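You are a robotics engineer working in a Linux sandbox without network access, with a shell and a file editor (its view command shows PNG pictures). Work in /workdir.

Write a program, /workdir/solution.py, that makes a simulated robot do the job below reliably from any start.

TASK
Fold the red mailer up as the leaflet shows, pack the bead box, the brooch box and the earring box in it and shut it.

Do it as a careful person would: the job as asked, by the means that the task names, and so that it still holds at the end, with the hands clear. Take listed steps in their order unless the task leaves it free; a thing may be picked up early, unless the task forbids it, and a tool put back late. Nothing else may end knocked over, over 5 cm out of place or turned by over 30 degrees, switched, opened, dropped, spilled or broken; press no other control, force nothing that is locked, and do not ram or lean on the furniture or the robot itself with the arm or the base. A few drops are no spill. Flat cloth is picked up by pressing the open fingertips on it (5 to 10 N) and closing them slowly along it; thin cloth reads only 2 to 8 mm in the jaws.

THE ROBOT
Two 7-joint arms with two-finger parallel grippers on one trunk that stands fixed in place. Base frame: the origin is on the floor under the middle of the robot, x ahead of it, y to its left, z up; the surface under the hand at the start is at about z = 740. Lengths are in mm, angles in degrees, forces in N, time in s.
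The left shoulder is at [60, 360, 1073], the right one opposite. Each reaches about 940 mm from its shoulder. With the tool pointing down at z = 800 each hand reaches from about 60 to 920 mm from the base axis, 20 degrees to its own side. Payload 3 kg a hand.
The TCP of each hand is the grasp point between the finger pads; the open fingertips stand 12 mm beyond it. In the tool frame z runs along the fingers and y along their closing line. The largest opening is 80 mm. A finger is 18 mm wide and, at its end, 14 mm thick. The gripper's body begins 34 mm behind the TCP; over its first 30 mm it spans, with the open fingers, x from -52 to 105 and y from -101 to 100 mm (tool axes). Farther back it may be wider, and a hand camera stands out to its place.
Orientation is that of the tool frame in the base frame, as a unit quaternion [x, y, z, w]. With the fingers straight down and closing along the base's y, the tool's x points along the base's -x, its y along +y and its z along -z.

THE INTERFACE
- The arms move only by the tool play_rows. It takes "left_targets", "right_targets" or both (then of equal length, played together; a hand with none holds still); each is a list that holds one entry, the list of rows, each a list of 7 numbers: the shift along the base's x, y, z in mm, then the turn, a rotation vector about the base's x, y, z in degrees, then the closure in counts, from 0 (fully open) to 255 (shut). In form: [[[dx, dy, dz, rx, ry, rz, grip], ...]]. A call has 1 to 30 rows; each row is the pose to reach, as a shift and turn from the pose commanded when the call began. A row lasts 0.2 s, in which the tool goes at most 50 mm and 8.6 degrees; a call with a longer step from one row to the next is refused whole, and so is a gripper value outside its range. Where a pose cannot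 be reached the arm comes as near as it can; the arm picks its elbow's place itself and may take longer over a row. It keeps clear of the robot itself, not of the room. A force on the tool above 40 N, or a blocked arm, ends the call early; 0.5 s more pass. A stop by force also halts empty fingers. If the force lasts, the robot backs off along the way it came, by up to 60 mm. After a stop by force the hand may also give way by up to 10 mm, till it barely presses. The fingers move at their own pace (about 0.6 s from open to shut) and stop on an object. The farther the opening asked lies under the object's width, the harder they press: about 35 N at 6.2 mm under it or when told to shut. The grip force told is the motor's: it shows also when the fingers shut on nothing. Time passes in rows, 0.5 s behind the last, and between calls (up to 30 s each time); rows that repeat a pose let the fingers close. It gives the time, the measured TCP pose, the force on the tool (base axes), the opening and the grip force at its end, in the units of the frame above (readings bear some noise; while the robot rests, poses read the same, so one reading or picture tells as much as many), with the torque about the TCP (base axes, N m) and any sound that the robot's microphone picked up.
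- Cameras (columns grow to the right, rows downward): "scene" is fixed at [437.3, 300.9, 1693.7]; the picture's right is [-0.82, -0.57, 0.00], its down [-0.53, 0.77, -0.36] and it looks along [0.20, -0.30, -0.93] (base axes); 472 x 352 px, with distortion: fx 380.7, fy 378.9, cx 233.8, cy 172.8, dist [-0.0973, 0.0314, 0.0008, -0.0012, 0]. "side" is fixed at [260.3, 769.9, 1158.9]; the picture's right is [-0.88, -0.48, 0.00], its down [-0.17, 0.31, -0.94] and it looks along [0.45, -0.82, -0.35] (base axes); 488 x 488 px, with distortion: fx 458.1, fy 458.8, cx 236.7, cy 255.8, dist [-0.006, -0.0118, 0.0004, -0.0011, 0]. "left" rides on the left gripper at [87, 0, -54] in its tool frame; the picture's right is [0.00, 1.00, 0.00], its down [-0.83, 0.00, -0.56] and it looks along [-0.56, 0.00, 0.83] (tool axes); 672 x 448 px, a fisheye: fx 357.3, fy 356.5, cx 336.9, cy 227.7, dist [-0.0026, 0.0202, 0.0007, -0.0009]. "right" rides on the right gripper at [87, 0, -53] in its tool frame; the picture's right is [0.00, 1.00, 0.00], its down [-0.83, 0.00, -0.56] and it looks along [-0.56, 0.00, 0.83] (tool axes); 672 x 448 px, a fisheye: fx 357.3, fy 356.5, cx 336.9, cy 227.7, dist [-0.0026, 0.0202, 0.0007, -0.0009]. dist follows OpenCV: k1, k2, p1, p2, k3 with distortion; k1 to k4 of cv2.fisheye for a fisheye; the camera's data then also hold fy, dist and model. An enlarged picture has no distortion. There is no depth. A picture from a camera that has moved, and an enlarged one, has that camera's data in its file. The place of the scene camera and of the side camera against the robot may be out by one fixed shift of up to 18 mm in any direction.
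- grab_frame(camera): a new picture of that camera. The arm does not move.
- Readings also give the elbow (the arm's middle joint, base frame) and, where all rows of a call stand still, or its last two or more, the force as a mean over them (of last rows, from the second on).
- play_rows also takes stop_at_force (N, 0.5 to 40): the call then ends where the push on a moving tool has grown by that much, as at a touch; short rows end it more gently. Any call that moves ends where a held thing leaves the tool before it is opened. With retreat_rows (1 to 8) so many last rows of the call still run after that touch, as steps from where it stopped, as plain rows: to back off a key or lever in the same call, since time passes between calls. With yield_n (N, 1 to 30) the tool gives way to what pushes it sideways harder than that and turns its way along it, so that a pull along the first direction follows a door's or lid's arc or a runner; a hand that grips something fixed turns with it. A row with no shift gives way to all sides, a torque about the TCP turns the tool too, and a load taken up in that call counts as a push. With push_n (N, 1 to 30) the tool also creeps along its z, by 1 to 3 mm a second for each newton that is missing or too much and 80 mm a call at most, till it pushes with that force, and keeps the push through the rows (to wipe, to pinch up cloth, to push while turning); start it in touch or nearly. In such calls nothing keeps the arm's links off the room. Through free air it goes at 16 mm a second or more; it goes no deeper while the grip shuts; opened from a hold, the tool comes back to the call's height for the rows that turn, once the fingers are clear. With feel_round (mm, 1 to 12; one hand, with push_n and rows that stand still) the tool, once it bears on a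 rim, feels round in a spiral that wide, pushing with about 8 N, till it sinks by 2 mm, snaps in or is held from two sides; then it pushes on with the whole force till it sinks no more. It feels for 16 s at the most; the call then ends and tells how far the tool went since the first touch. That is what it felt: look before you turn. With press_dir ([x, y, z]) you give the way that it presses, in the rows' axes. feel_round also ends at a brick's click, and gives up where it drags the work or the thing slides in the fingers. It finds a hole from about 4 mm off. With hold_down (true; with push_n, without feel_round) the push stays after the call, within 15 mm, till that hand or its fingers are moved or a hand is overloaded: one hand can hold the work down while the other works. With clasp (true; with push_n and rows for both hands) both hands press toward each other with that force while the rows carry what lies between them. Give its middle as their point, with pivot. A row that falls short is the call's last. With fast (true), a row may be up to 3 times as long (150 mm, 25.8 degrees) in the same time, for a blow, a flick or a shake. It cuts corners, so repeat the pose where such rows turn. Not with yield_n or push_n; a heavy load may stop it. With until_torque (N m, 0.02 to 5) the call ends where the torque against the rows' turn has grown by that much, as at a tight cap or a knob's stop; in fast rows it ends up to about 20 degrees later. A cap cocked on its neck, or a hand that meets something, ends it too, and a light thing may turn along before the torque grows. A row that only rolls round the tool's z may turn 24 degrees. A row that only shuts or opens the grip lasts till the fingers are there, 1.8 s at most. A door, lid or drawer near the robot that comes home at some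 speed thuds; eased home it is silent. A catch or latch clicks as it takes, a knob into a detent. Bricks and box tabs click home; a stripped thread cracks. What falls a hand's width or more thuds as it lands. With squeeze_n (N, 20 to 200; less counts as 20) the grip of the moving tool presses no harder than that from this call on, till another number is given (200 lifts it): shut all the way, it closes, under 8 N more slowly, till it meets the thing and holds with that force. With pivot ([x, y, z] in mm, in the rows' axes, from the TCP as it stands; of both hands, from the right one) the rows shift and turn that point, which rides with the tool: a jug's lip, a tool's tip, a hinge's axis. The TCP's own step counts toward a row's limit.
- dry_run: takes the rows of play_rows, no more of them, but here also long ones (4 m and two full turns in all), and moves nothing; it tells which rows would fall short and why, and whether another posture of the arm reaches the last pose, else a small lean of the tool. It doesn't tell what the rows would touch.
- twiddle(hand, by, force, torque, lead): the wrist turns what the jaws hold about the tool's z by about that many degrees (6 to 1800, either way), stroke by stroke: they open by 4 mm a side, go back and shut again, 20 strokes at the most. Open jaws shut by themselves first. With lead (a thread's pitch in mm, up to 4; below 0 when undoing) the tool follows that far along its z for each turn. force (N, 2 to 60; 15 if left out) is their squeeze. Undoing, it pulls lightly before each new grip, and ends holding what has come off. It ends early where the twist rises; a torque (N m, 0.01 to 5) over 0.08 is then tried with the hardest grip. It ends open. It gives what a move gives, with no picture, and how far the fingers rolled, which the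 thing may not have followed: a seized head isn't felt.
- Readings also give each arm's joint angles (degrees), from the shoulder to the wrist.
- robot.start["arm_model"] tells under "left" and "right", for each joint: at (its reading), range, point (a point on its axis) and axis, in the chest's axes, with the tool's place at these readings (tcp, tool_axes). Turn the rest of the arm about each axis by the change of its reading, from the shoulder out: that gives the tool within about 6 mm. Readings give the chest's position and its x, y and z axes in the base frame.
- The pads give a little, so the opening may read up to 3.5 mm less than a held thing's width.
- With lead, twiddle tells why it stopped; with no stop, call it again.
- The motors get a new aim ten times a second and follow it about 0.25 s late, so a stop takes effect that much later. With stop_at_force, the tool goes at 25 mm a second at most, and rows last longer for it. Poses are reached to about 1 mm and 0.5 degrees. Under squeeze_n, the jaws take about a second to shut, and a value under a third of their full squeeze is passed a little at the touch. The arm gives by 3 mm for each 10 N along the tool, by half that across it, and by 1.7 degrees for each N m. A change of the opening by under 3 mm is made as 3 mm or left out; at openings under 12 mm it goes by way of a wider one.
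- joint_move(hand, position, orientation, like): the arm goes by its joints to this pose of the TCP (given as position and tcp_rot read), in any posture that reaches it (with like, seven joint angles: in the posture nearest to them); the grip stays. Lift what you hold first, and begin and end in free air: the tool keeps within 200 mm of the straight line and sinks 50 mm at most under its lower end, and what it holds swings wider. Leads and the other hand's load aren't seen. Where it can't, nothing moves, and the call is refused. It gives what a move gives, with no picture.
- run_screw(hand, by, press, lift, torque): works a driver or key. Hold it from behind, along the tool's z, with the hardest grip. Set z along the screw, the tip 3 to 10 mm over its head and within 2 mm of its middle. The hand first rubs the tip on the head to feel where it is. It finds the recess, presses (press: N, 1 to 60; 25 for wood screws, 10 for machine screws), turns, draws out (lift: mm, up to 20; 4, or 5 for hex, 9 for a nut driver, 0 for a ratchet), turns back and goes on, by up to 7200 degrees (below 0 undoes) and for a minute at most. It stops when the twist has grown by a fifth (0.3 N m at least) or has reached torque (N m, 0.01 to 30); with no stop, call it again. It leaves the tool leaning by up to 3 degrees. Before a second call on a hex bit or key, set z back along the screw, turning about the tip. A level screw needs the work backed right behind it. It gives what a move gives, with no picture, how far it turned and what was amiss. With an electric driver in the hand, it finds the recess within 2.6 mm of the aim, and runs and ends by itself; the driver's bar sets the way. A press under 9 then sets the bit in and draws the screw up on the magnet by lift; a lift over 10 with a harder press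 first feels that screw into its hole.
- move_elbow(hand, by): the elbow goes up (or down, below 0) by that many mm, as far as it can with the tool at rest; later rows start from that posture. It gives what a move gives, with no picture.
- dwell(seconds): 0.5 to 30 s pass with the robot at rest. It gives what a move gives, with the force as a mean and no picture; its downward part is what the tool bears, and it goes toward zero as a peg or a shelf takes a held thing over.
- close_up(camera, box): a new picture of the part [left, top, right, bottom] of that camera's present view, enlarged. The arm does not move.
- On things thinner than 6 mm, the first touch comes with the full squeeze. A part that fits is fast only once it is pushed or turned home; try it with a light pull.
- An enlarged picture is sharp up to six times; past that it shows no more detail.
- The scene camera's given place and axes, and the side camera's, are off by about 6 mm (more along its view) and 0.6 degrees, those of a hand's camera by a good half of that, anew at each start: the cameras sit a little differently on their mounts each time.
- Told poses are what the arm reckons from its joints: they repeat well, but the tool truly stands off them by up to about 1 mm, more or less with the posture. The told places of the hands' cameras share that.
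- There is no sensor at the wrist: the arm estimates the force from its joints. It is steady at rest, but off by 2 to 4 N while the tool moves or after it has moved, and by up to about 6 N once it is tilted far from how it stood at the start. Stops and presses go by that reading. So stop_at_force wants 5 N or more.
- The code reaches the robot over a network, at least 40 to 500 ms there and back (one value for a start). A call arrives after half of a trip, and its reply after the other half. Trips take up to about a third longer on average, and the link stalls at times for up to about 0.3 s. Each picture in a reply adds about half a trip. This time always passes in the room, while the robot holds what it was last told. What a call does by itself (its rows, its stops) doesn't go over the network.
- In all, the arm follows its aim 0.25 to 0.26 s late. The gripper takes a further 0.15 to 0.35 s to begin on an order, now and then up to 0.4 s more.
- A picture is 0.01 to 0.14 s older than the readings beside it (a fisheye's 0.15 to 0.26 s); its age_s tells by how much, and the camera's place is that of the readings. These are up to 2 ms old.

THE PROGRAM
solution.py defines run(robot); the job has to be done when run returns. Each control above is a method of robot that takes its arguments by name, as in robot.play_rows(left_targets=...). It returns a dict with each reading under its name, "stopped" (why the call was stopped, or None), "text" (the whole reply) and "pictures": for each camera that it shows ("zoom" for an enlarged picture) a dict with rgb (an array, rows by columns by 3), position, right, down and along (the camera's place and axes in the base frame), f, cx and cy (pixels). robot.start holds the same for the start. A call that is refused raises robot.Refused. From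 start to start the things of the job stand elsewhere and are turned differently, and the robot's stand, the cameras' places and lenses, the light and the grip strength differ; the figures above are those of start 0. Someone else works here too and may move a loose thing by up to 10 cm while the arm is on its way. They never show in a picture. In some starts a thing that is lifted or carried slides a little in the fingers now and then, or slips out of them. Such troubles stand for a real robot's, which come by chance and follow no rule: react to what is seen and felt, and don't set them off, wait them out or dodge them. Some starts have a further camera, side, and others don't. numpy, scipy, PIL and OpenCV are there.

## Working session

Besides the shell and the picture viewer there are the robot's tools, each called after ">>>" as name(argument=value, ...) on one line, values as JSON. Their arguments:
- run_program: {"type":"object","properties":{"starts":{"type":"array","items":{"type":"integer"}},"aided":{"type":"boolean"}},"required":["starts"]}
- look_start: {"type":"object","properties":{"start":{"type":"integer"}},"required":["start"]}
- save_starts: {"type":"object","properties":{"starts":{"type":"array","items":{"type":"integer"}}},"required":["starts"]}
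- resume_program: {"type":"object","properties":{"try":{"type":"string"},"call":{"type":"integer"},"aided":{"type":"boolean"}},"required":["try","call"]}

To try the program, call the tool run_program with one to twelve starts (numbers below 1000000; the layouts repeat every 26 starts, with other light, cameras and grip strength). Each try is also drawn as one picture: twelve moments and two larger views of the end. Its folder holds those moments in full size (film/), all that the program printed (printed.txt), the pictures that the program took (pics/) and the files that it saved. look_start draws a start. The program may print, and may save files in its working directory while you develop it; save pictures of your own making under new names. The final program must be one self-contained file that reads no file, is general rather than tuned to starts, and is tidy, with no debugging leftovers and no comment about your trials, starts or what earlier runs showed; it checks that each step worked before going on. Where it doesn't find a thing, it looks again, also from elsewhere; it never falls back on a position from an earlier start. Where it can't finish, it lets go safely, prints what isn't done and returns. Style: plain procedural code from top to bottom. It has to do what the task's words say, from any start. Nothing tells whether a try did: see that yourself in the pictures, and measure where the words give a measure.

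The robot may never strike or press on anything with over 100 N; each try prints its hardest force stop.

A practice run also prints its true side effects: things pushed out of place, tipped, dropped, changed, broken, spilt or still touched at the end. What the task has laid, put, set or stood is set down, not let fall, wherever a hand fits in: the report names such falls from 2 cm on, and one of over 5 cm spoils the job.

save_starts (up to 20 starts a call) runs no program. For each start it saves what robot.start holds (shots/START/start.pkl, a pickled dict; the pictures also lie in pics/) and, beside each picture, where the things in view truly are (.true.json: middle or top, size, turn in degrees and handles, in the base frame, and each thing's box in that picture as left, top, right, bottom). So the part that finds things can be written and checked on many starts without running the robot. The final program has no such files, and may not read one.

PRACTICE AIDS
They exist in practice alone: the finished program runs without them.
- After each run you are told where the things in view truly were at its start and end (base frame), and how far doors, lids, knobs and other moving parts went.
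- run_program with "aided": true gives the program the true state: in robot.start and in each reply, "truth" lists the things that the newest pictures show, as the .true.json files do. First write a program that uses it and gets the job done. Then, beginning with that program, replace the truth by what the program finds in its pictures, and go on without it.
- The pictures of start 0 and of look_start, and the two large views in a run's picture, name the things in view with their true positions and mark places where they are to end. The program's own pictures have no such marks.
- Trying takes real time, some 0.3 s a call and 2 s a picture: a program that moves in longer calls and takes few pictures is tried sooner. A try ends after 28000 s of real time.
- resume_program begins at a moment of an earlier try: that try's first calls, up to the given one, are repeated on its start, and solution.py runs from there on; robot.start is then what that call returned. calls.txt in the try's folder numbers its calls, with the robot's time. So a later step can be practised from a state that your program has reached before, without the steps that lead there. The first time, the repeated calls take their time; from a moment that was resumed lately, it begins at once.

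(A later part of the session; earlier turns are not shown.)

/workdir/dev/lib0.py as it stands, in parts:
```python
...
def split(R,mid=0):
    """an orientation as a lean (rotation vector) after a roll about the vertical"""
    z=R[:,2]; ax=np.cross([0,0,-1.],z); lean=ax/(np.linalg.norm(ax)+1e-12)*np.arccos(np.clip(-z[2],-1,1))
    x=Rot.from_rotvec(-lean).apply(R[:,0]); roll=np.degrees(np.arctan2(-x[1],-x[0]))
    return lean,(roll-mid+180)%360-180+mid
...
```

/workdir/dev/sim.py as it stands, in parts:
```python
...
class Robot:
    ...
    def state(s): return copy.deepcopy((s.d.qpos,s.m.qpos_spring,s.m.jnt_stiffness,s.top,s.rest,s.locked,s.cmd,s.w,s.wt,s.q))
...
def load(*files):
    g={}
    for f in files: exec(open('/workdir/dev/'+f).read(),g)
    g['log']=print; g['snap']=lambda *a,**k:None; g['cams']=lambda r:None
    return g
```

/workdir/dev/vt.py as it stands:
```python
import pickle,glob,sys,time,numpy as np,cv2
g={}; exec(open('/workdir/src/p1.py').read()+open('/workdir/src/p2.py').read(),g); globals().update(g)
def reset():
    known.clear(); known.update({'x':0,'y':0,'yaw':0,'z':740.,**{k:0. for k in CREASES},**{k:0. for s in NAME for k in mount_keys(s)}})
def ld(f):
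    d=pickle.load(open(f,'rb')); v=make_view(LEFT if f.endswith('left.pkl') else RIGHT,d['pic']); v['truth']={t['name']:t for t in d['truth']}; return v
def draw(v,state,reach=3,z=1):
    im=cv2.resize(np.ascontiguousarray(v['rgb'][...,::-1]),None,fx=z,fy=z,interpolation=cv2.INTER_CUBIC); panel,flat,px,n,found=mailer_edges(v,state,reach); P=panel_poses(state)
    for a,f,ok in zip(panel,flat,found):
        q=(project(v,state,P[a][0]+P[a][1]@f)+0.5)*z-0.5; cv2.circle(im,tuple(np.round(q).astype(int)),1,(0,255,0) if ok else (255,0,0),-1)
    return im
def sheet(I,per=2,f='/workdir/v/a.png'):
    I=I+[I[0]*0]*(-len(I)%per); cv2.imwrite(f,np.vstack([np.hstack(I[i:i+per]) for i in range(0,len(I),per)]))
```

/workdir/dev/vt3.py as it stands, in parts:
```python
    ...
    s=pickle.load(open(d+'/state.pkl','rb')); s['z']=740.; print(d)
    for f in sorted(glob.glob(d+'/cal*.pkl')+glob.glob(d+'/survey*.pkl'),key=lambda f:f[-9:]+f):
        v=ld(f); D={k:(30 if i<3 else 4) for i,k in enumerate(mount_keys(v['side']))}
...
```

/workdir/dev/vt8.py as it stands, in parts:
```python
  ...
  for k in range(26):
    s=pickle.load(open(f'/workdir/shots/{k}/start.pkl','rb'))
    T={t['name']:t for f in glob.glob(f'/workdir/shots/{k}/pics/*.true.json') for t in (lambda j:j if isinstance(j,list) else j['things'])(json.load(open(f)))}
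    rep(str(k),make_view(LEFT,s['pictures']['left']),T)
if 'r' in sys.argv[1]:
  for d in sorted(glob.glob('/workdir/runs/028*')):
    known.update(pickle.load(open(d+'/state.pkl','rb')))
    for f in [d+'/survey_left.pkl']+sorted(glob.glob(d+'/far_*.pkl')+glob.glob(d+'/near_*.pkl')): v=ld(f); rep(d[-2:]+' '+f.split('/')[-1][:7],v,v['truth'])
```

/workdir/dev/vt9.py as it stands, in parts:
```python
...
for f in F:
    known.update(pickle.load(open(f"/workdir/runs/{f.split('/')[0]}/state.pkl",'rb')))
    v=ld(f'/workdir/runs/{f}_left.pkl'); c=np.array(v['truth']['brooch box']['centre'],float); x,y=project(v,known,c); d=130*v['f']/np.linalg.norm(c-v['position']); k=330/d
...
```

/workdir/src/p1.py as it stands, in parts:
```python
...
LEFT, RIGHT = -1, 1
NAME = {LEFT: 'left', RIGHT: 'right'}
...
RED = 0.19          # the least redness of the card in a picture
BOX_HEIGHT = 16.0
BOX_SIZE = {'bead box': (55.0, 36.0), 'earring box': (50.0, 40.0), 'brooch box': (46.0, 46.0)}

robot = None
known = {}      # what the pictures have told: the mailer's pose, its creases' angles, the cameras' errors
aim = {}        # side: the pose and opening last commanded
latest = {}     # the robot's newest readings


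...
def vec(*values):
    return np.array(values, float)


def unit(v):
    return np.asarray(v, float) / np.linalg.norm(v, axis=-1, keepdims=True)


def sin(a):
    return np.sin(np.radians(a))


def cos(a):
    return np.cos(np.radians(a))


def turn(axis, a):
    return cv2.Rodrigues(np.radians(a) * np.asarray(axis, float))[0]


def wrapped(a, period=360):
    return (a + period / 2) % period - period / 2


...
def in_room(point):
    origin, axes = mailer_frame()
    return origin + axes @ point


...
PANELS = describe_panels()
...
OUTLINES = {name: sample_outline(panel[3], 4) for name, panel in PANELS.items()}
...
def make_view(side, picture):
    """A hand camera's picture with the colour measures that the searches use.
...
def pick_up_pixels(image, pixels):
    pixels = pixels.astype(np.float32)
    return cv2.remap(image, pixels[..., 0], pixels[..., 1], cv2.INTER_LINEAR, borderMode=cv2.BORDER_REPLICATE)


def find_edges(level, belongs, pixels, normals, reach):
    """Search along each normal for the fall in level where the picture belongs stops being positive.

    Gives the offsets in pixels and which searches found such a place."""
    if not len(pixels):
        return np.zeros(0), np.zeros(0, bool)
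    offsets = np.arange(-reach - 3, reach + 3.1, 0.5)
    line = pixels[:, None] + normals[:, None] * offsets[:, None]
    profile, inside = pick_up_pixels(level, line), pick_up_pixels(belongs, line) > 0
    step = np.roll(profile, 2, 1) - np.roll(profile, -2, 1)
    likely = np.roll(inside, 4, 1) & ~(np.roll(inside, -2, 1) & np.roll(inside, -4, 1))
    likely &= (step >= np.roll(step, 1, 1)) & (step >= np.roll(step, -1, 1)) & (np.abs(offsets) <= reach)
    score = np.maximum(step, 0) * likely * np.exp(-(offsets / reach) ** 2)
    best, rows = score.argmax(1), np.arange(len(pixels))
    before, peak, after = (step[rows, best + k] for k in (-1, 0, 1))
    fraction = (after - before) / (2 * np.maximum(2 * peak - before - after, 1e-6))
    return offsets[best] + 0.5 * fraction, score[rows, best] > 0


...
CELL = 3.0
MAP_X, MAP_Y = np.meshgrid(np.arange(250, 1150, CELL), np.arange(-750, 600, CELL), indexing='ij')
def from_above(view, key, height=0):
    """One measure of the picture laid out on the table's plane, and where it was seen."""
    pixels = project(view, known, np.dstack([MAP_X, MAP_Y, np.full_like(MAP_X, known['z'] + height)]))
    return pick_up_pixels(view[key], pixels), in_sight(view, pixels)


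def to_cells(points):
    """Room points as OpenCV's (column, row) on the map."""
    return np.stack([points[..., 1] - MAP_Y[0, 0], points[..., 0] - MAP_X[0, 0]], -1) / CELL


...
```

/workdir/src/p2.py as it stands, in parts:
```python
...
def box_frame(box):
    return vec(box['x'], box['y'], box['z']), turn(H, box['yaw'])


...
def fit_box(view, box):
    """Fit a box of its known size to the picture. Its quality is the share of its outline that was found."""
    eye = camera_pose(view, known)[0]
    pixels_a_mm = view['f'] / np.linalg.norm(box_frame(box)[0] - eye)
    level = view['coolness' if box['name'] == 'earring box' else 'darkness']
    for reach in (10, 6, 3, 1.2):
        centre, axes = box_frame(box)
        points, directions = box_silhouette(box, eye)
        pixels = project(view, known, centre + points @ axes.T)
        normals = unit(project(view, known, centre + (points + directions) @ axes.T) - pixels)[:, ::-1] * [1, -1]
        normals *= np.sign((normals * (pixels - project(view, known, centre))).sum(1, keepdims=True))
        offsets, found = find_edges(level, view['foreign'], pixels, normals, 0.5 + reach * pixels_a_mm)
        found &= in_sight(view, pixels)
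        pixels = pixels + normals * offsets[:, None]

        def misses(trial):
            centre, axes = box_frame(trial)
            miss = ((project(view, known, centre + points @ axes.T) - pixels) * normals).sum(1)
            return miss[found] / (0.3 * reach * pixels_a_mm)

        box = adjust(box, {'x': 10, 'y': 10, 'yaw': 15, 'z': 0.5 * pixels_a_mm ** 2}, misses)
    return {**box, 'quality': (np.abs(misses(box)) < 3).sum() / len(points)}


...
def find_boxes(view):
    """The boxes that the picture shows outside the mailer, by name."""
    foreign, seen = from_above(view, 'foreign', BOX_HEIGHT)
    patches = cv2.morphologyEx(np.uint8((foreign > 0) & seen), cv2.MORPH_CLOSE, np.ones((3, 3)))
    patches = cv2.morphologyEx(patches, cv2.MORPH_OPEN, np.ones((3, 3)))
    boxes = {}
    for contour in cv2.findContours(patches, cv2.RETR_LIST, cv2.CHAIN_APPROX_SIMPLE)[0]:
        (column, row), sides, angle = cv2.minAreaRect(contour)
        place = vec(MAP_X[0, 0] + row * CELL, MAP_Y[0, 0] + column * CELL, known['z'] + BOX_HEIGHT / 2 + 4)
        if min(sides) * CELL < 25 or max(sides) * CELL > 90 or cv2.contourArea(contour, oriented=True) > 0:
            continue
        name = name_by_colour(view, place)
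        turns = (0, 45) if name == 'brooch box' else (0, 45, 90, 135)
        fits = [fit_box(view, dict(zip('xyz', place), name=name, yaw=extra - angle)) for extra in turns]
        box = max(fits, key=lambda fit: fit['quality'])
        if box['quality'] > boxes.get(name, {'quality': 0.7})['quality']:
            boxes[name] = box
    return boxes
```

```bash
cd /workdir/src; python - <<'E'
s=open('p2.py').read()
s=s.replace("""    level = view['coolness' if box['name'] == 'earring box' else 'darkness']
    for reach in (10, 6, 3, 1.2):""","""    level = view['coolness' if box['name'] == 'earring box' else 'darkness']
    print_width = np.ones((2 * int(0.8 + pixels_a_mm) + 1,) * 2)
    level, belongs = (cv2.morphologyEx(image, cv2.MORPH_CLOSE, print_width) for image in (level, view['foreign']))
    for reach in (10, 6, 3):""")
s=s.replace("find_edges(level, view['foreign'], pixels","find_edges(level, belongs, pixels")
s=s.replace("{'x': 10, 'y': 10, 'yaw': 15, 'z': 0.5 * pixels_a_mm ** 2}","{'x': 10, 'y': 10, 'yaw': 15}")
s=s.replace("(np.abs(misses(box)) < 3).sum()","(np.abs(misses(box)) < 2.5).sum()").replace("BOX_HEIGHT / 2 + 4)","BOX_HEIGHT / 2 + 5)")
open('p2.py','w').write(s)
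E
cd ../dev; python vt8.py sr
```

```text
0             2.7  -1.7  -1.0   0.1 q0.97 |  3.8  -0.8  -1.0   0.5 q1.00 |  3.4  -1.7  -1.0   0.6 q0.91 | 0.9
1             2.7  -2.8  -1.0  -0.0 q0.97 |  3.5  -4.1  -1.0  -0.3 q1.00 |  2.5  -2.8  -1.0  -1.1 q0.88 | 0.6
2            -1.5   1.9  -1.0   0.3 q0.91 |  0.1   1.6  -1.0  -0.1 q1.00 | -0.3   2.3  -1.0   1.2 q0.70 | 0.9
3            -1.5   2.8  -1.0  -0.3 q0.77 |  0.4   3.9  -1.0  -0.8 q1.00 | -0.8   4.2  -1.0  -0.4 q0.94 | 1.0
4            -3.2   0.5  -1.0   0.3 q0.92 | -0.3   1.7  -1.0   2.6 q0.94 |MISSED                        | 0.7
5            -2.2  -3.3  -1.0   1.1 q1.00 | -1.9  -2.7  -1.0   0.3 q1.00 | -2.8  -2.8  -1.0   0.1 q0.94 | 0.8
6            -0.6  -1.1  -1.0   0.5 q1.00 | -4.7  -2.3  -1.0  -2.1 q0.84 | -2.7  -1.5  -1.0  -1.7 q0.88 | 0.9
7             0.4  -1.3  -1.0   0.8 q1.00 |  0.5  -2.0  -1.0  -0.7 q0.79 |  0.9  -1.7  -1.0   0.3 q0.97 | 0.7
8             2.7  -1.6  -1.0   0.1 q0.88 |  4.4  -3.3  -1.0  -1.6 q1.00 |  3.4  -2.3  -1.0   0.2 q0.88 | 0.8
9             1.6  -2.1  -1.0   0.8 q0.75 | -0.2  -2.2  -1.0   0.8 q0.98 |  0.1  -3.5  -1.0   0.8 q0.89 | 0.6
10            1.3  -3.4  -1.0   1.5 q0.98 | -0.1  -4.4  -1.0   0.8 q1.00 |  0.5  -3.5  -1.0   0.0 q0.81 | 0.8
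11           -0.5  -7.3  -1.0  -0.4 q0.94 | -2.0  -8.7  -1.0  -0.2 q1.00 | -2.1  -7.7  -1.0  -1.0 q0.95 | 0.9
12            0.8   4.2  -1.0  -0.1 q0.92 |  2.4   2.2  -1.0  -1.2 q1.00 |MISSED                        | 0.8
13           10.8  -1.8  -1.0  -0.5 q1.00 | 11.2  -1.2  -1.0   0.4 q1.00 | 10.4  -1.6  -1.0  -0.3 q0.98 | 0.8
14           -5.2  -4.8  -1.0  -0.1 q0.92 | -5.1  -6.4  -1.0   0.1 q1.00 | -5.4  -5.5  -1.0  -0.3 q0.88 | 1.1
15            2.5   0.7  -1.0   0.0 q0.94 |  2.3   0.0  -1.0  -0.3 q0.98 |  2.4   0.3  -1.0  -0.4 q0.70 | 1.1
16           -1.1  -3.2  -1.0   0.5 q0.92 | -3.6  -2.5  -1.0  -1.1 q1.00 | -2.8  -2.0  -1.0   0.6 q0.88 | 0.8
17           -4.8  -1.8  -1.0  -0.1 q1.00 | -5.3  -1.3  -1.0   0.6 q1.00 | -5.0  -1.7  -1.0  -0.2 q0.89 | 0.8
18            0.2   0.9  -1.0   0.1 q0.94 |                              |MISSED                        | 1.5
19            6.3  -5.0  -1.0   0.3 q0.95 |  3.9  -5.2  -1.0   1.0 q1.00 |  4.9  -5.0  -1.0  -0.3 q0.94 | 1.1
20           -0.2  -2.4  -1.0  -0.6 q0.88 |  0.0  -0.5  -1.0  -0.6 q1.00 | -0.1  -2.1  -1.0   0.2 q0.75 | 0.8
21            1.0  -2.9  -1.0   0.5 q1.00 |  0.5  -2.4  -1.0  -0.9 q0.92 |  0.6  -2.4  -1.0   0.4 q0.92 | 0.7
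22                                        | -2.6  -2.1  -1.0   0.4 q0.98 | -4.1  -1.9  -1.0  -0.6 q0.86 | 0.7
23          MISSED                        |  1.3   5.4  -1.0  -0.1 q1.00 | -0.6   4.0  -1.0  -1.1 q0.86 | 1.4
24           -0.4  -1.0  -1.0  -0.6 q0.92 |  4.6  -3.2  -1.0  -0.8 q1.00 |  0.9  -1.4  -1.0  -0.8 q0.98 | 1.0
25          MISSED                        | -0.0  -0.7  -1.0   0.7 q1.00 | -1.4  -0.7  -1.0   0.6 q0.81 | 0.9
10 survey_    3.2  -1.3  -1.0   0.9 q0.95 |  3.1  -2.3  -1.0  -0.2 q1.00 |  2.9  -1.8  -1.0  -0.6 q0.95 | 0.7
10 far_be_    2.5  -2.0  -1.0   0.4 q0.84 |                              |                              | 0.3
10 far_br_    1.5  -2.2  -1.0   0.5 q0.97 |                              |  1.3  -2.3  -1.0  -0.3 q0.88 | 0.6
10 far_ea_    3.3  -1.7  -1.0   0.1 q0.78 |  2.1  -2.4  -1.0   0.4 q1.00 |MISSED                        | 0.6
10 near_be   -0.1  -1.0  -1.0   0.2 q0.92 |                              |  2.0   0.4  -1.0   1.5 q0.86 | 0.6
10 near_br    0.6  -0.2  -1.0   0.3 q1.00 | -0.8  -0.8  -1.0  -0.3 q0.73 | -0.3  -0.4  -1.0  -0.3 q0.89 | 0.8
10 near_ea                                | -0.5  -1.3  -1.0   0.1 q0.98 |  0.3  -0.9  -1.0  -0.1 q0.89 | 0.6
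12 survey_    2.2  -0.2  -1.0  -1.0 q0.91 |  1.8   0.4  -1.0   0.5 q0.92 |  1.4  -0.2  -1.0   0.3 q0.97 | 0.9
12 far_be_    1.4  -0.1  -1.0   0.2 q0.88 |  0.8   1.6  -1.0  -0.1 q1.00 |  0.5  -0.3  -1.0   0.5 q0.92 | 0.6
12 far_br_    1.3  -0.8  -1.0   0.2 q0.91 |  0.9   0.5  -1.0  -0.1 q0.89 |  0.7  -0.7  -1.0   0.6 q0.83 | 0.6
12 far_ea_    1.9  -2.2  -1.0   0.0 q0.84 |  1.3  -1.1  -1.0   0.5 q1.00 |MISSED                        | 0.7
12 near_be    1.5   0.7  -1.0   0.1 q1.00 |  1.0   4.0  -1.0   0.1 q0.95 |  0.6   0.7  -1.0   0.4 q0.89 | 0.8
12 near_br    1.7  -0.8  -1.0   0.2 q1.00 |  1.2   1.2  -1.0  -0.3 q1.00 |  0.9  -0.5  -1.0   0.2 q0.98 | 0.6
12 near_ea    2.2  -2.0  -1.0   0.2 q0.78 |  1.6  -0.3  -1.0  -0.2 q1.00 |  1.3  -1.4  -1.0   0.7 q0.88 | 0.6
13 survey_    1.7  -1.8  -1.0   0.9 q0.81 |  2.8  -0.7  -1.0   0.1 q0.71 |  2.4  -2.0  -1.0   0.6 q0.97 | 0.6
13 far_be_    1.7   0.1  -1.0  -0.4 q1.00 |                              |  1.7  -0.3  -1.0  -0.1 q0.83 | 0.6
13 far_br_    1.3  -0.4  -1.0  -0.4 q0.95 |  1.5   0.3  -1.0   0.2 q1.00 |  1.4  -0.2  -1.0  -0.4 q0.78 | 0.6
13 far_ea_    2.1  -1.5  -1.0  -0.9 q0.70 |  1.9  -0.4  -1.0   0.2 q0.94 |MISSED                        | 0.6
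13 near_ea  MISSED                        |  2.0   1.0  -1.0  -0.0 q1.00 |                              | 0.5
18 survey_    0.3  -0.3  -1.0  -1.0 q1.00 |  0.9  -2.4  -1.0  -0.2 q0.76 | -0.1  -1.1  -1.0  -0.6 q1.00 | 0.7
18 far_be_   -0.5  -0.9  -1.0   0.0 q0.98 |  0.9  -2.9  -1.0  -0.7 q0.73 | -1.0  -1.7  -1.0   0.4 q0.75 | 0.6
18 far_br_   -0.6  -0.3  -1.0  -0.1 q0.95 |  0.4  -2.0  -1.0  -0.5 q0.98 | -0.9  -1.1  -1.0   0.2 q1.00 | 0.8
18 far_ea_                                | -0.6  -1.4  -1.0  -0.7 q1.00 |MISSED                        | 0.4
18 near_be   -0.1  -1.4  -1.0  -0.1 q0.94 |                              | -0.8  -2.2  -1.0  -0.1 q0.89 | 0.9
18 near_br   -0.8   0.0  -1.0   0.4 q0.83 | -0.3  -2.0  -1.0  -0.9 q0.87 | -1.0  -1.3  -1.0   0.6 q0.81 | 0.9
21 survey_    2.2  -1.6  -1.0   0.2 q0.91 |  3.0  -1.4  -1.0  -0.4 q0.98 |  1.6  -1.4  -1.0   0.4 q0.98 | 0.8
21 far_be_    1.8  -2.0  -1.0   0.0 q1.00 |  3.2  -2.8  -1.0   1.0 q0.74 |  1.8  -2.0  -1.0   0.6 q0.70 | 0.8
21 far_br_    1.0  -1.6  -1.0   0.1 q0.78 |  2.0  -1.6  -1.0  -0.3 q1.00 |  1.2  -1.4  -1.0   0.6 q0.95 | 0.9
21 far_ea_                                |  1.1  -1.2  -1.0  -0.0 q0.94 |  0.7  -1.3  -1.0   0.5 q0.80 | 0.4
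21 near_be    2.7  -0.1  -1.0   0.2 q0.98 |                              |  2.7  -0.1  -1.0   0.5 q1.00 | 0.6
21 near_br    1.8   0.1  -1.0   0.2 q0.80 |  2.5  -0.2  -1.0  -0.1 q1.00 |  2.0  -0.1  -1.0   0.5 q1.00 | 0.7
21 near_ea    0.3   1.4  -1.0   0.3 q0.75 |  1.2   0.5  -1.0  -0.3 q1.00 |  1.0   0.4  -1.0   0.5 q0.81 | 0.6
25 survey_    2.2  -0.7  -1.0   0.2 q0.86 |  2.7  -2.0  -1.0  -0.9 q1.00 |  1.5  -1.2  -1.0  -0.7 q0.92 | 0.9
25 far_be_  MISSED                        |  4.3  -0.0  -1.0  -0.6 q0.98 |MISSED                        | 0.5
25 far_br_                                |  3.4   1.4  -1.0  -0.2 q1.00 |  2.9   1.9  -1.0   0.4 q0.91 | 0.6
25 far_ea_                                |  3.0   2.2  -1.0  -0.4 q1.00 |                              | 0.4
25 near_be   -0.7   4.6  -1.0  -0.1 q0.81 |                              | -3.2   4.7  -1.0  -0.5 q0.77 | 0.9
25 near_br   -0.2   5.1  -1.0   0.2 q0.77 |  0.9   5.4  -1.0  -0.8 q0.85 | -0.9   5.2  -1.0   0.3 q0.88 | 1.1
25 near_ea                                | -0.5   6.2  -1.0  -0.8 q0.92 |  1.0   5.3  -1.0  -0.4 q0.91 | 0.7
```

```bash
cd /workdir/dev; cat > vt10.py <<'E'
from vt import *
import json
fb=g['fit_box']; ALL=[]
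def spy(v,b):
    r=fb(v,b); ALL.append(r); return r
g['fit_box']=spy
def rep(tag,v,T):
    ALL.clear(); B=find_boxes(v); o=''; best={}
    for b in ALL:
        k=(b['name'],round(b['x']/40),round(b['y']/40)); 
        if b['quality']>best.get(k,{'quality':0.45})['quality']: best[k]=b
    for b in best.values():
        t=T.get(b['name']); true=t and np.hypot(b['x']-t['centre'][0],b['y']-t['centre'][1])<20
        if not true: o+=f" false {b['name'][:3]} {b['x']:.0f},{b['y']:.0f} q{b['quality']:.2f}"
        elif b['name'] not in B: o+=f" low {b['name'][:3]} q{b['quality']:.2f}"
    if o: print(tag,o)
reset()
for k in range(26):
    s=pickle.load(open(f'/workdir/shots/{k}/start.pkl','rb'))
    T={t['name']:t for f in glob.glob(f'/workdir/shots/{k}/pics/*.true.json') for t in (lambda j:j if isinstance(j,list) else j['things'])(json.load(open(f)))}
    rep(str(k),make_view(LEFT,s['pictures']['left']),T)
for d in sorted(glob.glob('/workdir/runs/028*')):
    known.update(pickle.load(open(d+'/state.pkl','rb'))); T={}
    for f in [d+'/survey_left.pkl']+sorted(glob.glob(d+'/far_*.pkl')+glob.glob(d+'/near_*.pkl')): v=ld(f); T.update(v['truth']); rep(d[-2:]+' '+f.split('/')[-1][:7],v,T)
E
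python vt10.py
```

```text
0  false bro 700,568 q0.59
2  false bro 695,514 q0.61
3  false bro 701,576 q0.59
4  false bro 693,573 q0.62 low bro q0.55 low bro q0.45
5  false bro 695,566 q0.56
6  false bro 698,577 q0.64
7  false bro 703,569 q0.58
8  false bro 701,567 q0.58
11  false bro 701,567 q0.59
12  false bro 704,471 q0.58 low bro q0.69
13  false bro 809,471 q0.61
14  false bro 693,509 q0.59
15  false bro 703,466 q0.58
16  false bro 698,574 q0.64
17  false bro 694,567 q0.59
18  false ear 776,148 q0.58
19  false bro 703,470 q0.59
20  false bro 698,567 q0.61
21  false bro 700,466 q0.59
22  false bro 699,471 q0.59 false bro 700,470 q0.56 low bea q0.55
23  false bro 701,530 q0.62 low bea q0.56
24  false bro 804,526 q0.62
25  false bro 699,519 q0.58 false ear 550,100 q0.53
10 far_be_  low bro q0.61
10 far_br_  low ear q0.60
10 far_ea_  low bro q0.64
10 near_be  low ear q0.65
10 near_ea  low bea q0.59 low bea q0.67
12 survey_  false bro 699,471 q0.58
12 far_ea_  low bro q0.66
13 far_be_  low ear q0.58
13 far_ea_  low bro q0.69
13 near_ea  low bea q0.62 low bro q0.55
18 near_be  low ear q0.60
21 survey_  false bro 700,469 q0.58
21 near_be  low ear q0.69
25 survey_  false bro 701,512 q0.48 false bro 700,513 q0.55
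25 far_be_  low bro q0.59 false bro 558,100 q0.47
25 far_br_  low bea q0.57
25 far_ea_  low bro q0.55
25 near_be  low ear q0.68
25 near_ea  low bea q0.66
```

```bash
cd /workdir/src; sed -i "s/{'quality': 0.7})/{'quality': 0.68})/" p2.py; cat >> p2.py <<'E'


# ---------------------------------------------------------------- where to work

def spare_reach(side, position, z):
    """How much farther the arm could stretch with the TCP at this position and the tool along z."""
    wrist = position - 207 * z - vec(60, -360 * side, 1073)
    along = (wrist * z).sum(-1)
    return 719 - np.hypot(along, np.sqrt((wrist ** 2).sum(-1) - along ** 2) - 88)


def gaps_to(mask):
    """For each cell of the map the distance to the nearest cell of the mask; negative within it."""
    outside, inside = (cv2.distanceTransform(np.uint8(cells), cv2.DIST_L2, 5) for cells in (~mask, mask))
    return CELL * (outside - inside)


def placed(places, points):
    """Points of the mailer's frame in the room, for each place given as x, y and yaw."""
    x, y, yaw = places.T[..., None]
    u, v, h = np.array(points, float).T
    return np.dstack([x + cos(yaw) * u - sin(yaw) * v, y + sin(yaw) * u + cos(yaw) * v, 0 * x + known['z'] + h])


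def intrusion(gaps, places, points, margin):
    return np.maximum(margin - pick_up_pixels(gaps, to_cells(placed(places, points))).min(1), 0)


def map_table(views):
    """Maps of the distance to the nearest thing in the way, and to the nearest place that is not table."""
    free, floor = np.zeros(MAP_X.shape, np.uint8), np.zeros(MAP_X.shape, bool)
    for view in views:
        darkness, seen = from_above(view, 'darkness')
        free |= seen & (darkness < 0.35) & (from_above(view, 'coolness')[0] < -0.02) & (from_above(view, 'redness')[0] < RED)
        floor |= seen & (darkness > 0.45) & (from_above(view, 'coolness')[0] < 0.12)
    for panel in PANELS.values():
        cv2.fillConvexPoly(free, np.int32(to_cells(np.array([in_room(vec(u, v, 0)) for u, v in panel[3]]))), 1)
    free = cv2.morphologyEx(free, cv2.MORPH_CLOSE, np.ones((5, 5))) > 0
    things = cv2.morphologyEx(np.uint8(~free & ~floor), cv2.MORPH_OPEN, np.ones((5, 5)))
    centres = [tuple(np.int32(to_cells(box_frame(box)[0])).tolist()) for box in boxes.values()]
    for one in centres:
        for other in centres:
            cv2.line(things, one, other, 1, int(TRAY_WIDTH / CELL))
    return gaps_to(things > 0), gaps_to(~free)


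def plan_carry(views):
    """Places of the mailer on the way to one where both arms reach it and nothing stands in the way."""
    to_things, to_edge = map_table(views)
    outline = np.vstack([points[::4] for points, _ in OUTLINES.values()])
    hands = [(side * u, v, 0) for side in NAME for u, v in ((245, -70), (245, -20), (245, 30), (200, 80))]
    bearing = [(-90, -55, 0), (90, -55, 0), (-190, 0, 0), (190, 0, 0), (70, 160, 0)]
    places = np.array([(x, y, yaw) for x in range(515, 640, 5) for y in range(-280, -60, 5) for yaw in (-92, -95, -98)], float)
    cost = 0.03 * np.linalg.norm(places[:, :2] - (560, -185), axis=1) + 0.1 * np.abs(places[:, 2] + 95)
    cost += intrusion(to_things, places, outline, 15) + intrusion(to_things, places, hands, 10)
    cost += 0.03 * intrusion(to_things, places, outline, 70) + 0.7 * intrusion(to_edge, places, bearing, 20)
    for side, tip, wrist in FARTHEST:
        tip, wrist = placed(places, [tip, wrist]).transpose(1, 0, 2)
        cost += 2 * np.maximum(12 - spare_reach(side, tip - 12 * unit(tip - wrist), unit(tip - wrist)), 0)
    start, goal = vec(known['x'], known['y'], known['yaw']), places[cost.argmin()]
    start[2] = goal[2] + wrapped(start[2] - goal[2])
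    shares = np.linspace(0, 1, 13)[1:, None]
    routes = []
    for bend in [vec(x, y, 0) for x in range(-60, 61, 20) for y in range(-60, 61, 20)]:
        route = start + (goal - start) * shares + bend * sin(180 * shares)
        routes.append((intrusion(to_things, route, outline, 15).mean() + 0.02 * np.linalg.norm(bend), route))
    return min(routes, key=lambda entry: entry[0])[1]
E
python - <<'E'
s=open('/workdir/src/p1.py').read()
s=s.replace("""'brooch box': (46.0, 46.0)}
""","""'brooch box': (46.0, 46.0)}
TRAY_WIDTH = 125    # of the board under the boxes, which has the table's colour

# The hands' farthest poses in the work: the side, the fingertips and a point on the tool's axis behind them.
FARTHEST = ((LEFT, (-35, 43, 141), (-66, 65, 234)), (LEFT, (-44, -4, 100), (-18, -4, 197)),
            (LEFT, (-120, 95, 128), (-219, 95, 138)), (RIGHT, (15, 236, 203), (32, 222, 301)))
""").replace("aim = {} ","boxes = {}      # name: where that box was last seen\naim = {} ")
open('/workdir/src/p1.py','w').write(s)
E
cd ../dev; cat > vt11.py <<'E'
from vt import *
I=[]; mt=g['map_table']; K={}
def spy(v): K['m']=mt(v); return K['m']
g['map_table']=spy
for d in sorted(glob.glob('/workdir/runs/028*')):
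    known.update(pickle.load(open(d+'/state.pkl','rb'))); im=np.zeros(MAP_X.shape+(3,),np.float32); n=np.zeros(MAP_X.shape)
    views=[ld(f) for f in glob.glob(d+'/survey*')+glob.glob(d+'/cal*')]
    for v in views: c,seen=from_above(v,'colour'); im+=c*seen[...,None]; n+=seen
    boxes.clear(); boxes.update(find_boxes(ld(d+'/survey_left.pkl'))); t0=time.time(); route=plan_carry(views); print(d[-2:],len(boxes),route[[5,-1]].round(),round(time.time()-t0,1))
    im=np.uint8(im/np.maximum(n,1)[...,None])[...,::-1].copy()
    for m,col in zip(K['m'],((255,0,255),(255,255,0))): cv2.drawContours(im,cv2.findContours(np.uint8(m<0),cv2.RETR_LIST,1)[0],-1,col)
    for c,col in((route[5],(0,160,0)),(route[-1],(0,255,255))):
        for p in PANELS.values(): cv2.polylines(im,[np.int32(to_cells(np.array(p[3])@turn(H,c[2])[:2,:2].T+c[:2]))],True,col)
    im=im[::-1,::-1].copy(); cv2.putText(im,d[-2:],(3,16),0,0.6,(0,255,255),2); I.append(im)
sheet(I,3)
E
python vt11.py
```

```text
Traceback (most recent call last):
  File "/workdir/dev/vt11.py", line 7, in <module>
    views=[ld(f) for f in glob.glob(d+'/survey*')+glob.glob(d+'/cal*')]
           ~~^^^
  File "/workdir/dev/vt.py", line 6, in ld
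    d=pickle.load(open(f,'rb')); v=make_view(LEFT if f.endswith('left.pkl') else RIGHT,d['pic']); v['truth']={t['name']:t for t in d['truth']}; return v
_pickle.UnpicklingError: could not find MARK
```

View /workdir/v/a.png

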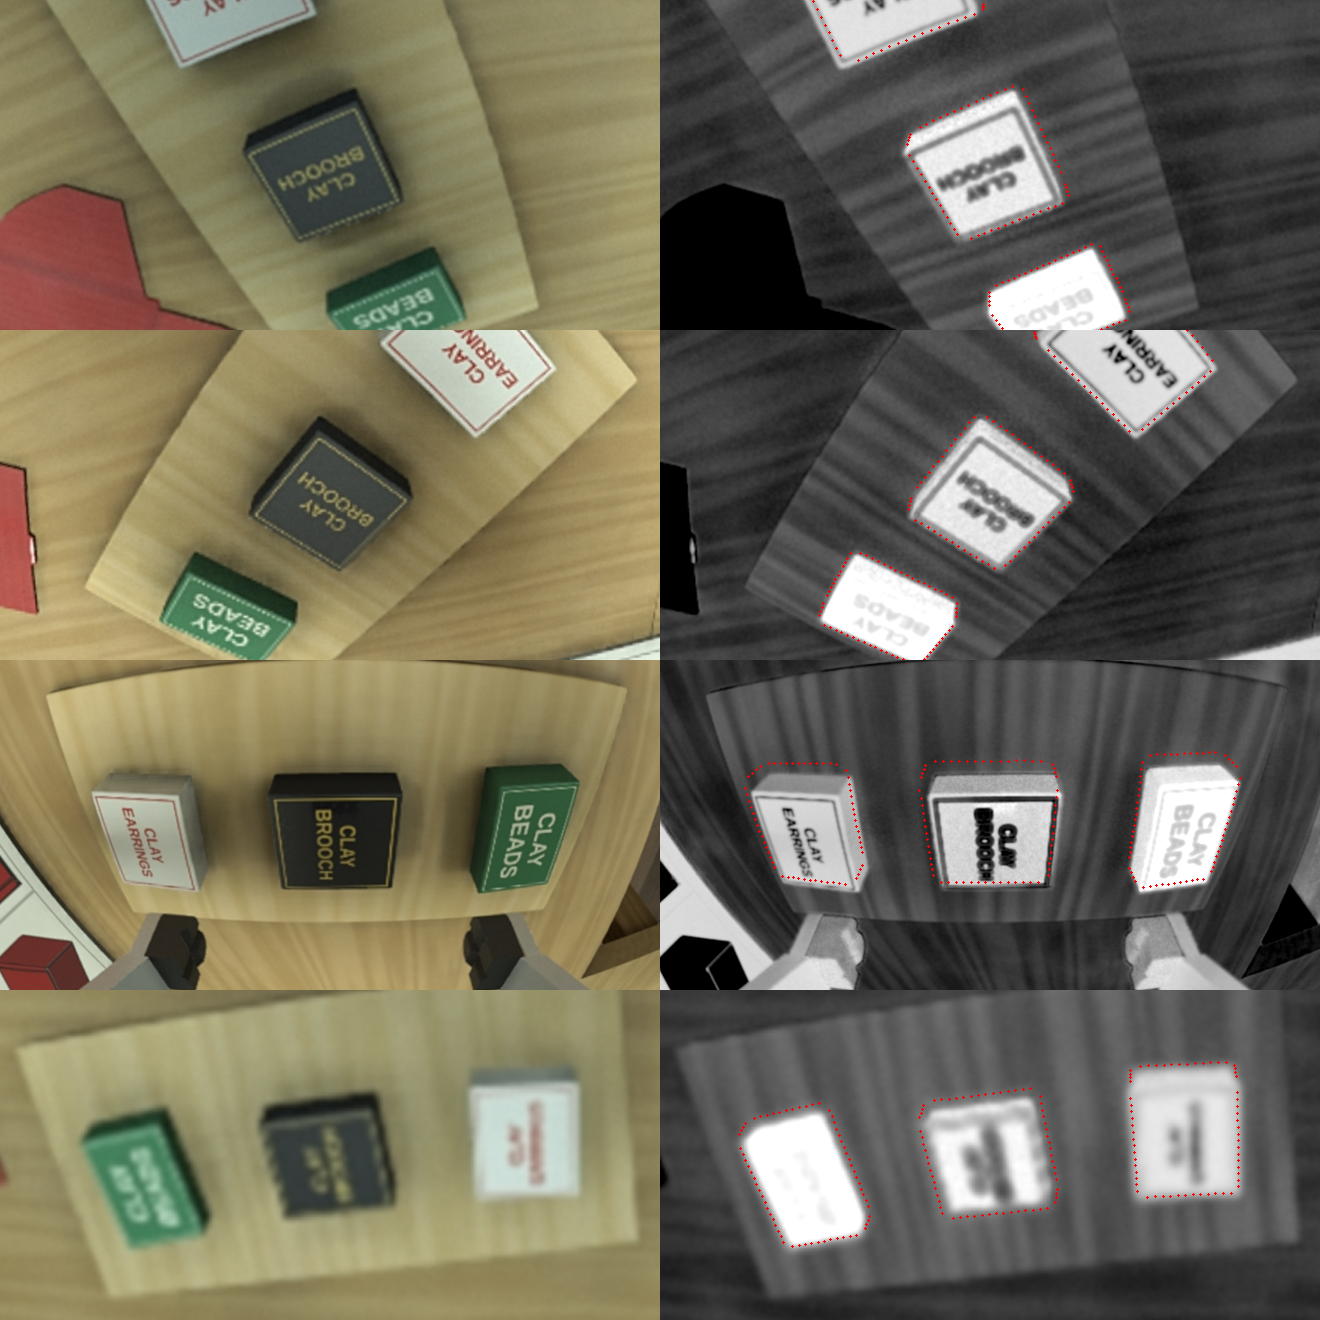

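```bash
cd /workdir/dev; sed -i "s#/cal\*')#/cal*.pkl')#" vt11.py; python vt11.py
```

```text
10 3 [[ 578. -154.  -65.]
 [ 540. -170.  -95.]] 1.4
12 3 [[ 575. -276.  -87.]
 [ 530. -255.  -92.]] 0.7
13 3 [[ 650. -209. -108.]
 [ 620. -175.  -95.]] 0.9
18 3 [[ 512. -101. -111.]
 [ 515. -100.  -95.]] 0.8
21 3 [[ 593. -246. -101.]
 [ 535. -230.  -95.]] 0.6
25 3 [[ 566. -237. -115.]
 [ 545. -255.  -95.]] 0.6
```

View /workdir/v/a.png

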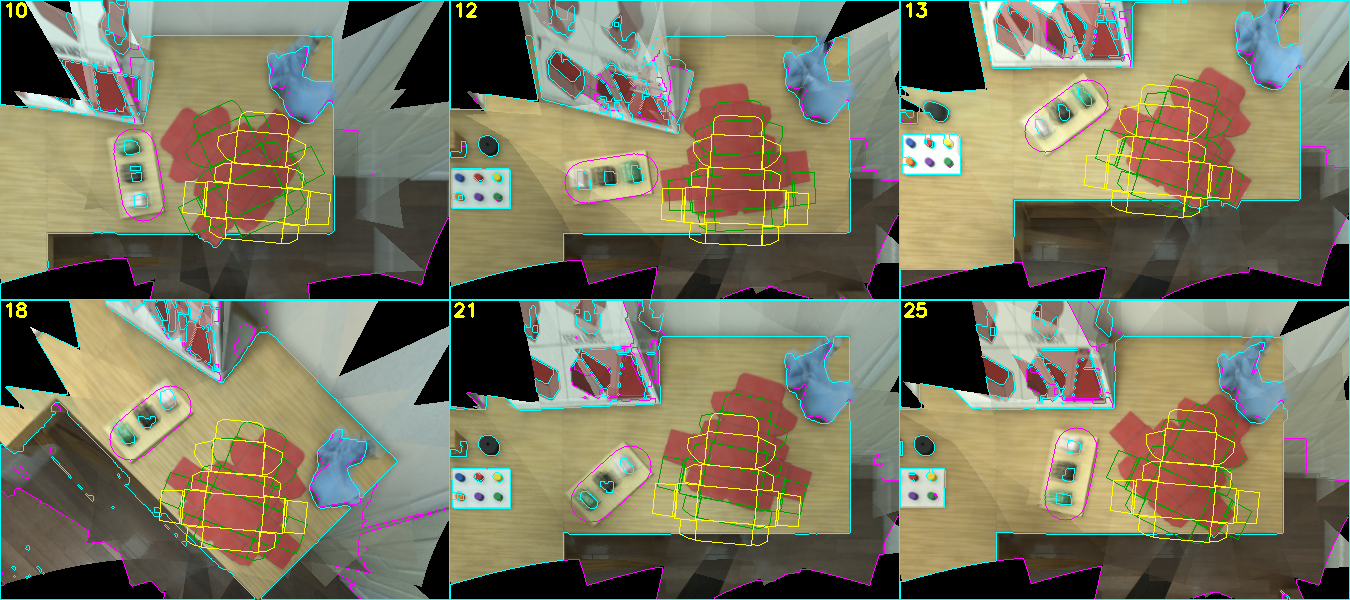

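```bash
cd /workdir/runs; cat */log.txt | grep '  !' | sed -E 's/[0-9]+\.[0-9]+//; s/[0-9]+/N/g' | cut -c1-280 | sort | uniq -c | sort -rn | head -30; cat 028_start13/log.txt | cut -c1-400 | head; cat 027_start9/log.txt | cut -c1-220 | head -30; head -c 1500 027_start9/calls.txt; python - <<'E'
import pickle
s=pickle.load(open('028_start13/start.pkl','rb')); print(s.keys()); print(s['arm_model']['left']['range']); print([t for t in s['truth'] if 'lid' in t['name'] or t['name']=='red mailer'][:2])
E
```

```text
     17   !  stopped in row N (right hand): the force on the tool passed its limit at N N (the readings are from after the stop); the commanded pose is now the measured one
     12   ! off left 
      9   !  left hand out of reach, approached as far as the arm can: row N (row N: the arm is stretched; short by N.N mm and N.N degrees)
      6   ! off right 
      3   !  stopped in row N (right hand): the held thing left the tool; the commanded pose is now the measured one
      2   !  left hand out of reach, approached as far as the arm can: row N (row N: the arm would meet the other arm; short by N.N mm and N.N degrees)
      1   !  stopped in row N (left hand): the held thing left the tool; the commanded pose is now the measured one
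      1   !  heard: click stopped in row N (right hand): the held thing left the tool; the commanded pose is now the measured one
      1   !  heard: click
  ! 21.9 left hand out of reach, approached as far as the arm can: row 2 (row 2: the arm is stretched; short by 6.0 mm and 3.0 degrees)
  ! off left 83.1
  ! 24.7 left hand out of reach, approached as far as the arm can: row 8 (row 8: the arm is stretched; short by 39.0 mm and 1.0 degrees)
  ! off left 79.2
start t426 l:-260,-21,199 F-0,-1,-1 w30 r:259,-21,200 F-1,0,-0 w36  M0,0,1 y-92 Lfe=89 Lo=90 Lt=85 Li=94 Ro=90 Rt=85 Ri=95
box t438 l:-343,-37,14 F1,-0,-0 w35  M0,0,1 y-92 
set t445 l:-44,-4,16 F1,-1,-1 w35  M0,0,1 y-92 F=89 B=89
open t447 l:-44,-4,17 F1,-1,-1 w42  M0,0,1 y-92 F=89 B=89
out t449 l:-40,-4,96 F1,-1,-2 w42  M0,0,1 y-92 F=89 B=89
{'bead box': [-46.0, -4.0, 11.0], 'brooch box': [-420.0, -24.0, 14.0], 'earring box': [-497.0, -10.0, 14.0]}
box t458 l:-498,-10,14 F0,0,-0 w39  M-0,0,1 y-92 F=89
  ! 465.1 stopped in row 6 (left hand): the held thing left the tool; the commanded pose is now the measured one
set t465 l:38,-4,53 F-1,-0,-0 w0  M-0,0,1 y-92 F=89 B=89
open t467 l:38,-4,53 F-1,-0,-0 w46  M-0,0,1 y-92 F=89 B=89
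out t469 l:37,-4,95 F-0,-1,-3 w46  M-0,0,1 y-92 F=89 B=89
{'bead box': [-46.0, -3.0, 11.0], 'brooch box': [-420.0, -23.0, 14.0], 'earring box': [45.0, -5.0, 11.0]}
box t478 l:-420,-24,14 F1,-0,-1 w0  M-0,0,1 y-92 F=89 B=89
set t486 l:-2,-4,22 F0,-0,-0 w0  M-0,0,1 y-92 F=89 B=89
open t488 l:-2,-4,22 F0,-0,-1 w52  M-0,0,1 y-92 F=89 B=89
out t490 l:-2,-5,95 F1,-0,-2 w52  M-0,0,1 y-92 F=89 B=89
{'bead box': [-46.0, -3.0, 11.0], 'brooch box': [-345.0, -15.0, 14.0], 'earring box': [45.0, -5.0, 11.0]}
pinched t501 r:60,-51,41 F-1,-0,1 w3  M1,1,2 y-92 F=90 B=89
tuck pinched t509 l:-46,54,195 F-2,-0,-2 w3  M1,0,2 y-92 F=90 B=89
tuck bent t514 l:-46,23,170 F-1,-2,1 w3  M1,1,2 y-92 F=90 B=89 tuck=78
tuck rest t524 l:-95,9,210 F-1,-0,-2 w30  M1,0,2 y-92 F=90 B=90 tuck=43
wing t532 l:-79,22,128 F-5,1,-3 w0  M1,0,2 y-92 F=90 tuck=43 Lw=90
wing shut t537 l:-46,47,128 F-4,1,-3 w12  M1,0,2 y-92 F=90 B=90 tuck=43 Lw=164
wing rest t549 l:-149,38,128 F-0,-1,-3 w42  M-0,0,2 y-92 F=90 B=90 Lw=97
free t551 l:-150,38,128 F-1,-0,-3 w42 r:90,-121,85 F-2,1,-1 w30  M-0,0,1 y-92 F=90 tuck=43 Lw=97
half t561 l:-260,-20,200 F0,-0,-1 w42 r:259,-20,200 F-2,-0,0 w30  M-0,-0,1 y-92 tuck=43 Lw=97
hold t573 l:-81,-0,73 F-4,-5,17 w54  M-0,-0,1 y-92 F=90 B=90 tuck=43 Lw=97
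wing t583 r:79,23,128 F5,4,1 w0  M1,0,2 y-92 F=90 tuck=43 Lw=97 Rw=90
wing shut t588 r:45,47,128 F1,2,2 w13  M-0,1,2 y-92 B=90 tuck=43 Lw=98 Rw=163
wing rest t600 r:150,39,128 F0,3,-0 w42  M-0,1,1 y-92 F=90 B=90 Lw=97 Rw=95
1 0.2 s grab_frame
2 0.4 s grab_frame
3 0.7 s close_up
4 5.2 s play_rows
5 6.5 s play_rows
6 8.2 s play_rows
7 9.3 s play_rows
8 13.3 s play_rows
9 15.2 s play_rows
10 16.1 s play_rows
11 17.0 s play_rows
12 17.8 s play_rows
13 18.7 s play_rows
14 19.6 s play_rows
15 20.5 s play_rows
16 22.1 s play_rows
17 23.0 s play_rows
18 23.9 s play_rows
19 28.4 s play_rows
20 33.0 s dwell
21 35.1 s play_rows
22 37.6 s play_rows
23 38.9 s play_rows
24 40.6 s play_rows
25 42.3 s play_rows
26 43.9 s play_rows
27 45.6 s play_rows
28 47.0 s play_rows
29 47.2 s close_up
30 49.4 s play_rows
31 50.7 s play_rows
32 52.1 s play_rows
33 53.0 s play_rows
34 53.9 s play_rows
35 58.6 s play_rows
36 66.2 s dwell
37 68.5 s play_rows
38 70.2 s play_rows
39 71.7 s play_rows
40 76.4 s play_rows
41 80.0 s dwell
42 82.3 s play_rows
43 84.2 s play_rows
44 85.2 s play_rows
45 85.4 s close_up
46 92.2 s play_rows
47 93.3 s play_rows
48 94.6 s play_rows
49 96.3 s play_rows
50 97.4 s play_rows
51 98.2 s play_rows
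52 98.4 s close_up
53 104.1 s play_rows
54 110.8 s play_rows
55 111.9 s play_rows
56 115.9 s play_rows
57 117.2 s play_rows
58 118.3 s play_rows
59 119.4 s play_rows
60 120.3 s play_rows
61 121.1 s play_rows
62 129.8 s dwell
63 134.5 s play_rows
64 134.7 s close_up
65 137.2 s play_rows
66 139.8 s play_rows
67 143.7 s play_rows
68 145.0 s play_rows
69 146.1 s play_rows
70 146.9 s play_rows
71 155.6 s dwell
72 157.7 s play_rows
73 157.8 s close_up
74 158.1 s grab_frame
75 158.3 s grab_frame
76 158.6 s closdict_keys(['stopped', 'text', 'clock', 'left_position', 'left_tcp_rot', 'left_ft_force', 'left_torque', 'left_grip_width', 'left_grasp_force', 'left_joint angles', 'left_elbow', 'right_position', 'right_tcp_rot', 'right_ft_force', 'right_torque', 'right_grip_width', 'right_grasp_force', 'right_joint angles', 'right_elbow', 'chest position', 'chest axes', 'truth', 'pictures', 'arm_model'])
[[-164.0, 164.0], [-99.0, 99.0], [-164.0, 164.0], [6.0, 174.0], [-164.0, 164.0], [-33.0, 179.0], [-209.0, 119.0]]
[{'name': 'red mailer', 'centre': [679.0, -242.0, 741.0], 'size': [176.0, 103.0, 3.0], 'yaw': -121.0, 'tilt': 0, 'foot_top_z': [740.0, 743.0]}]
```

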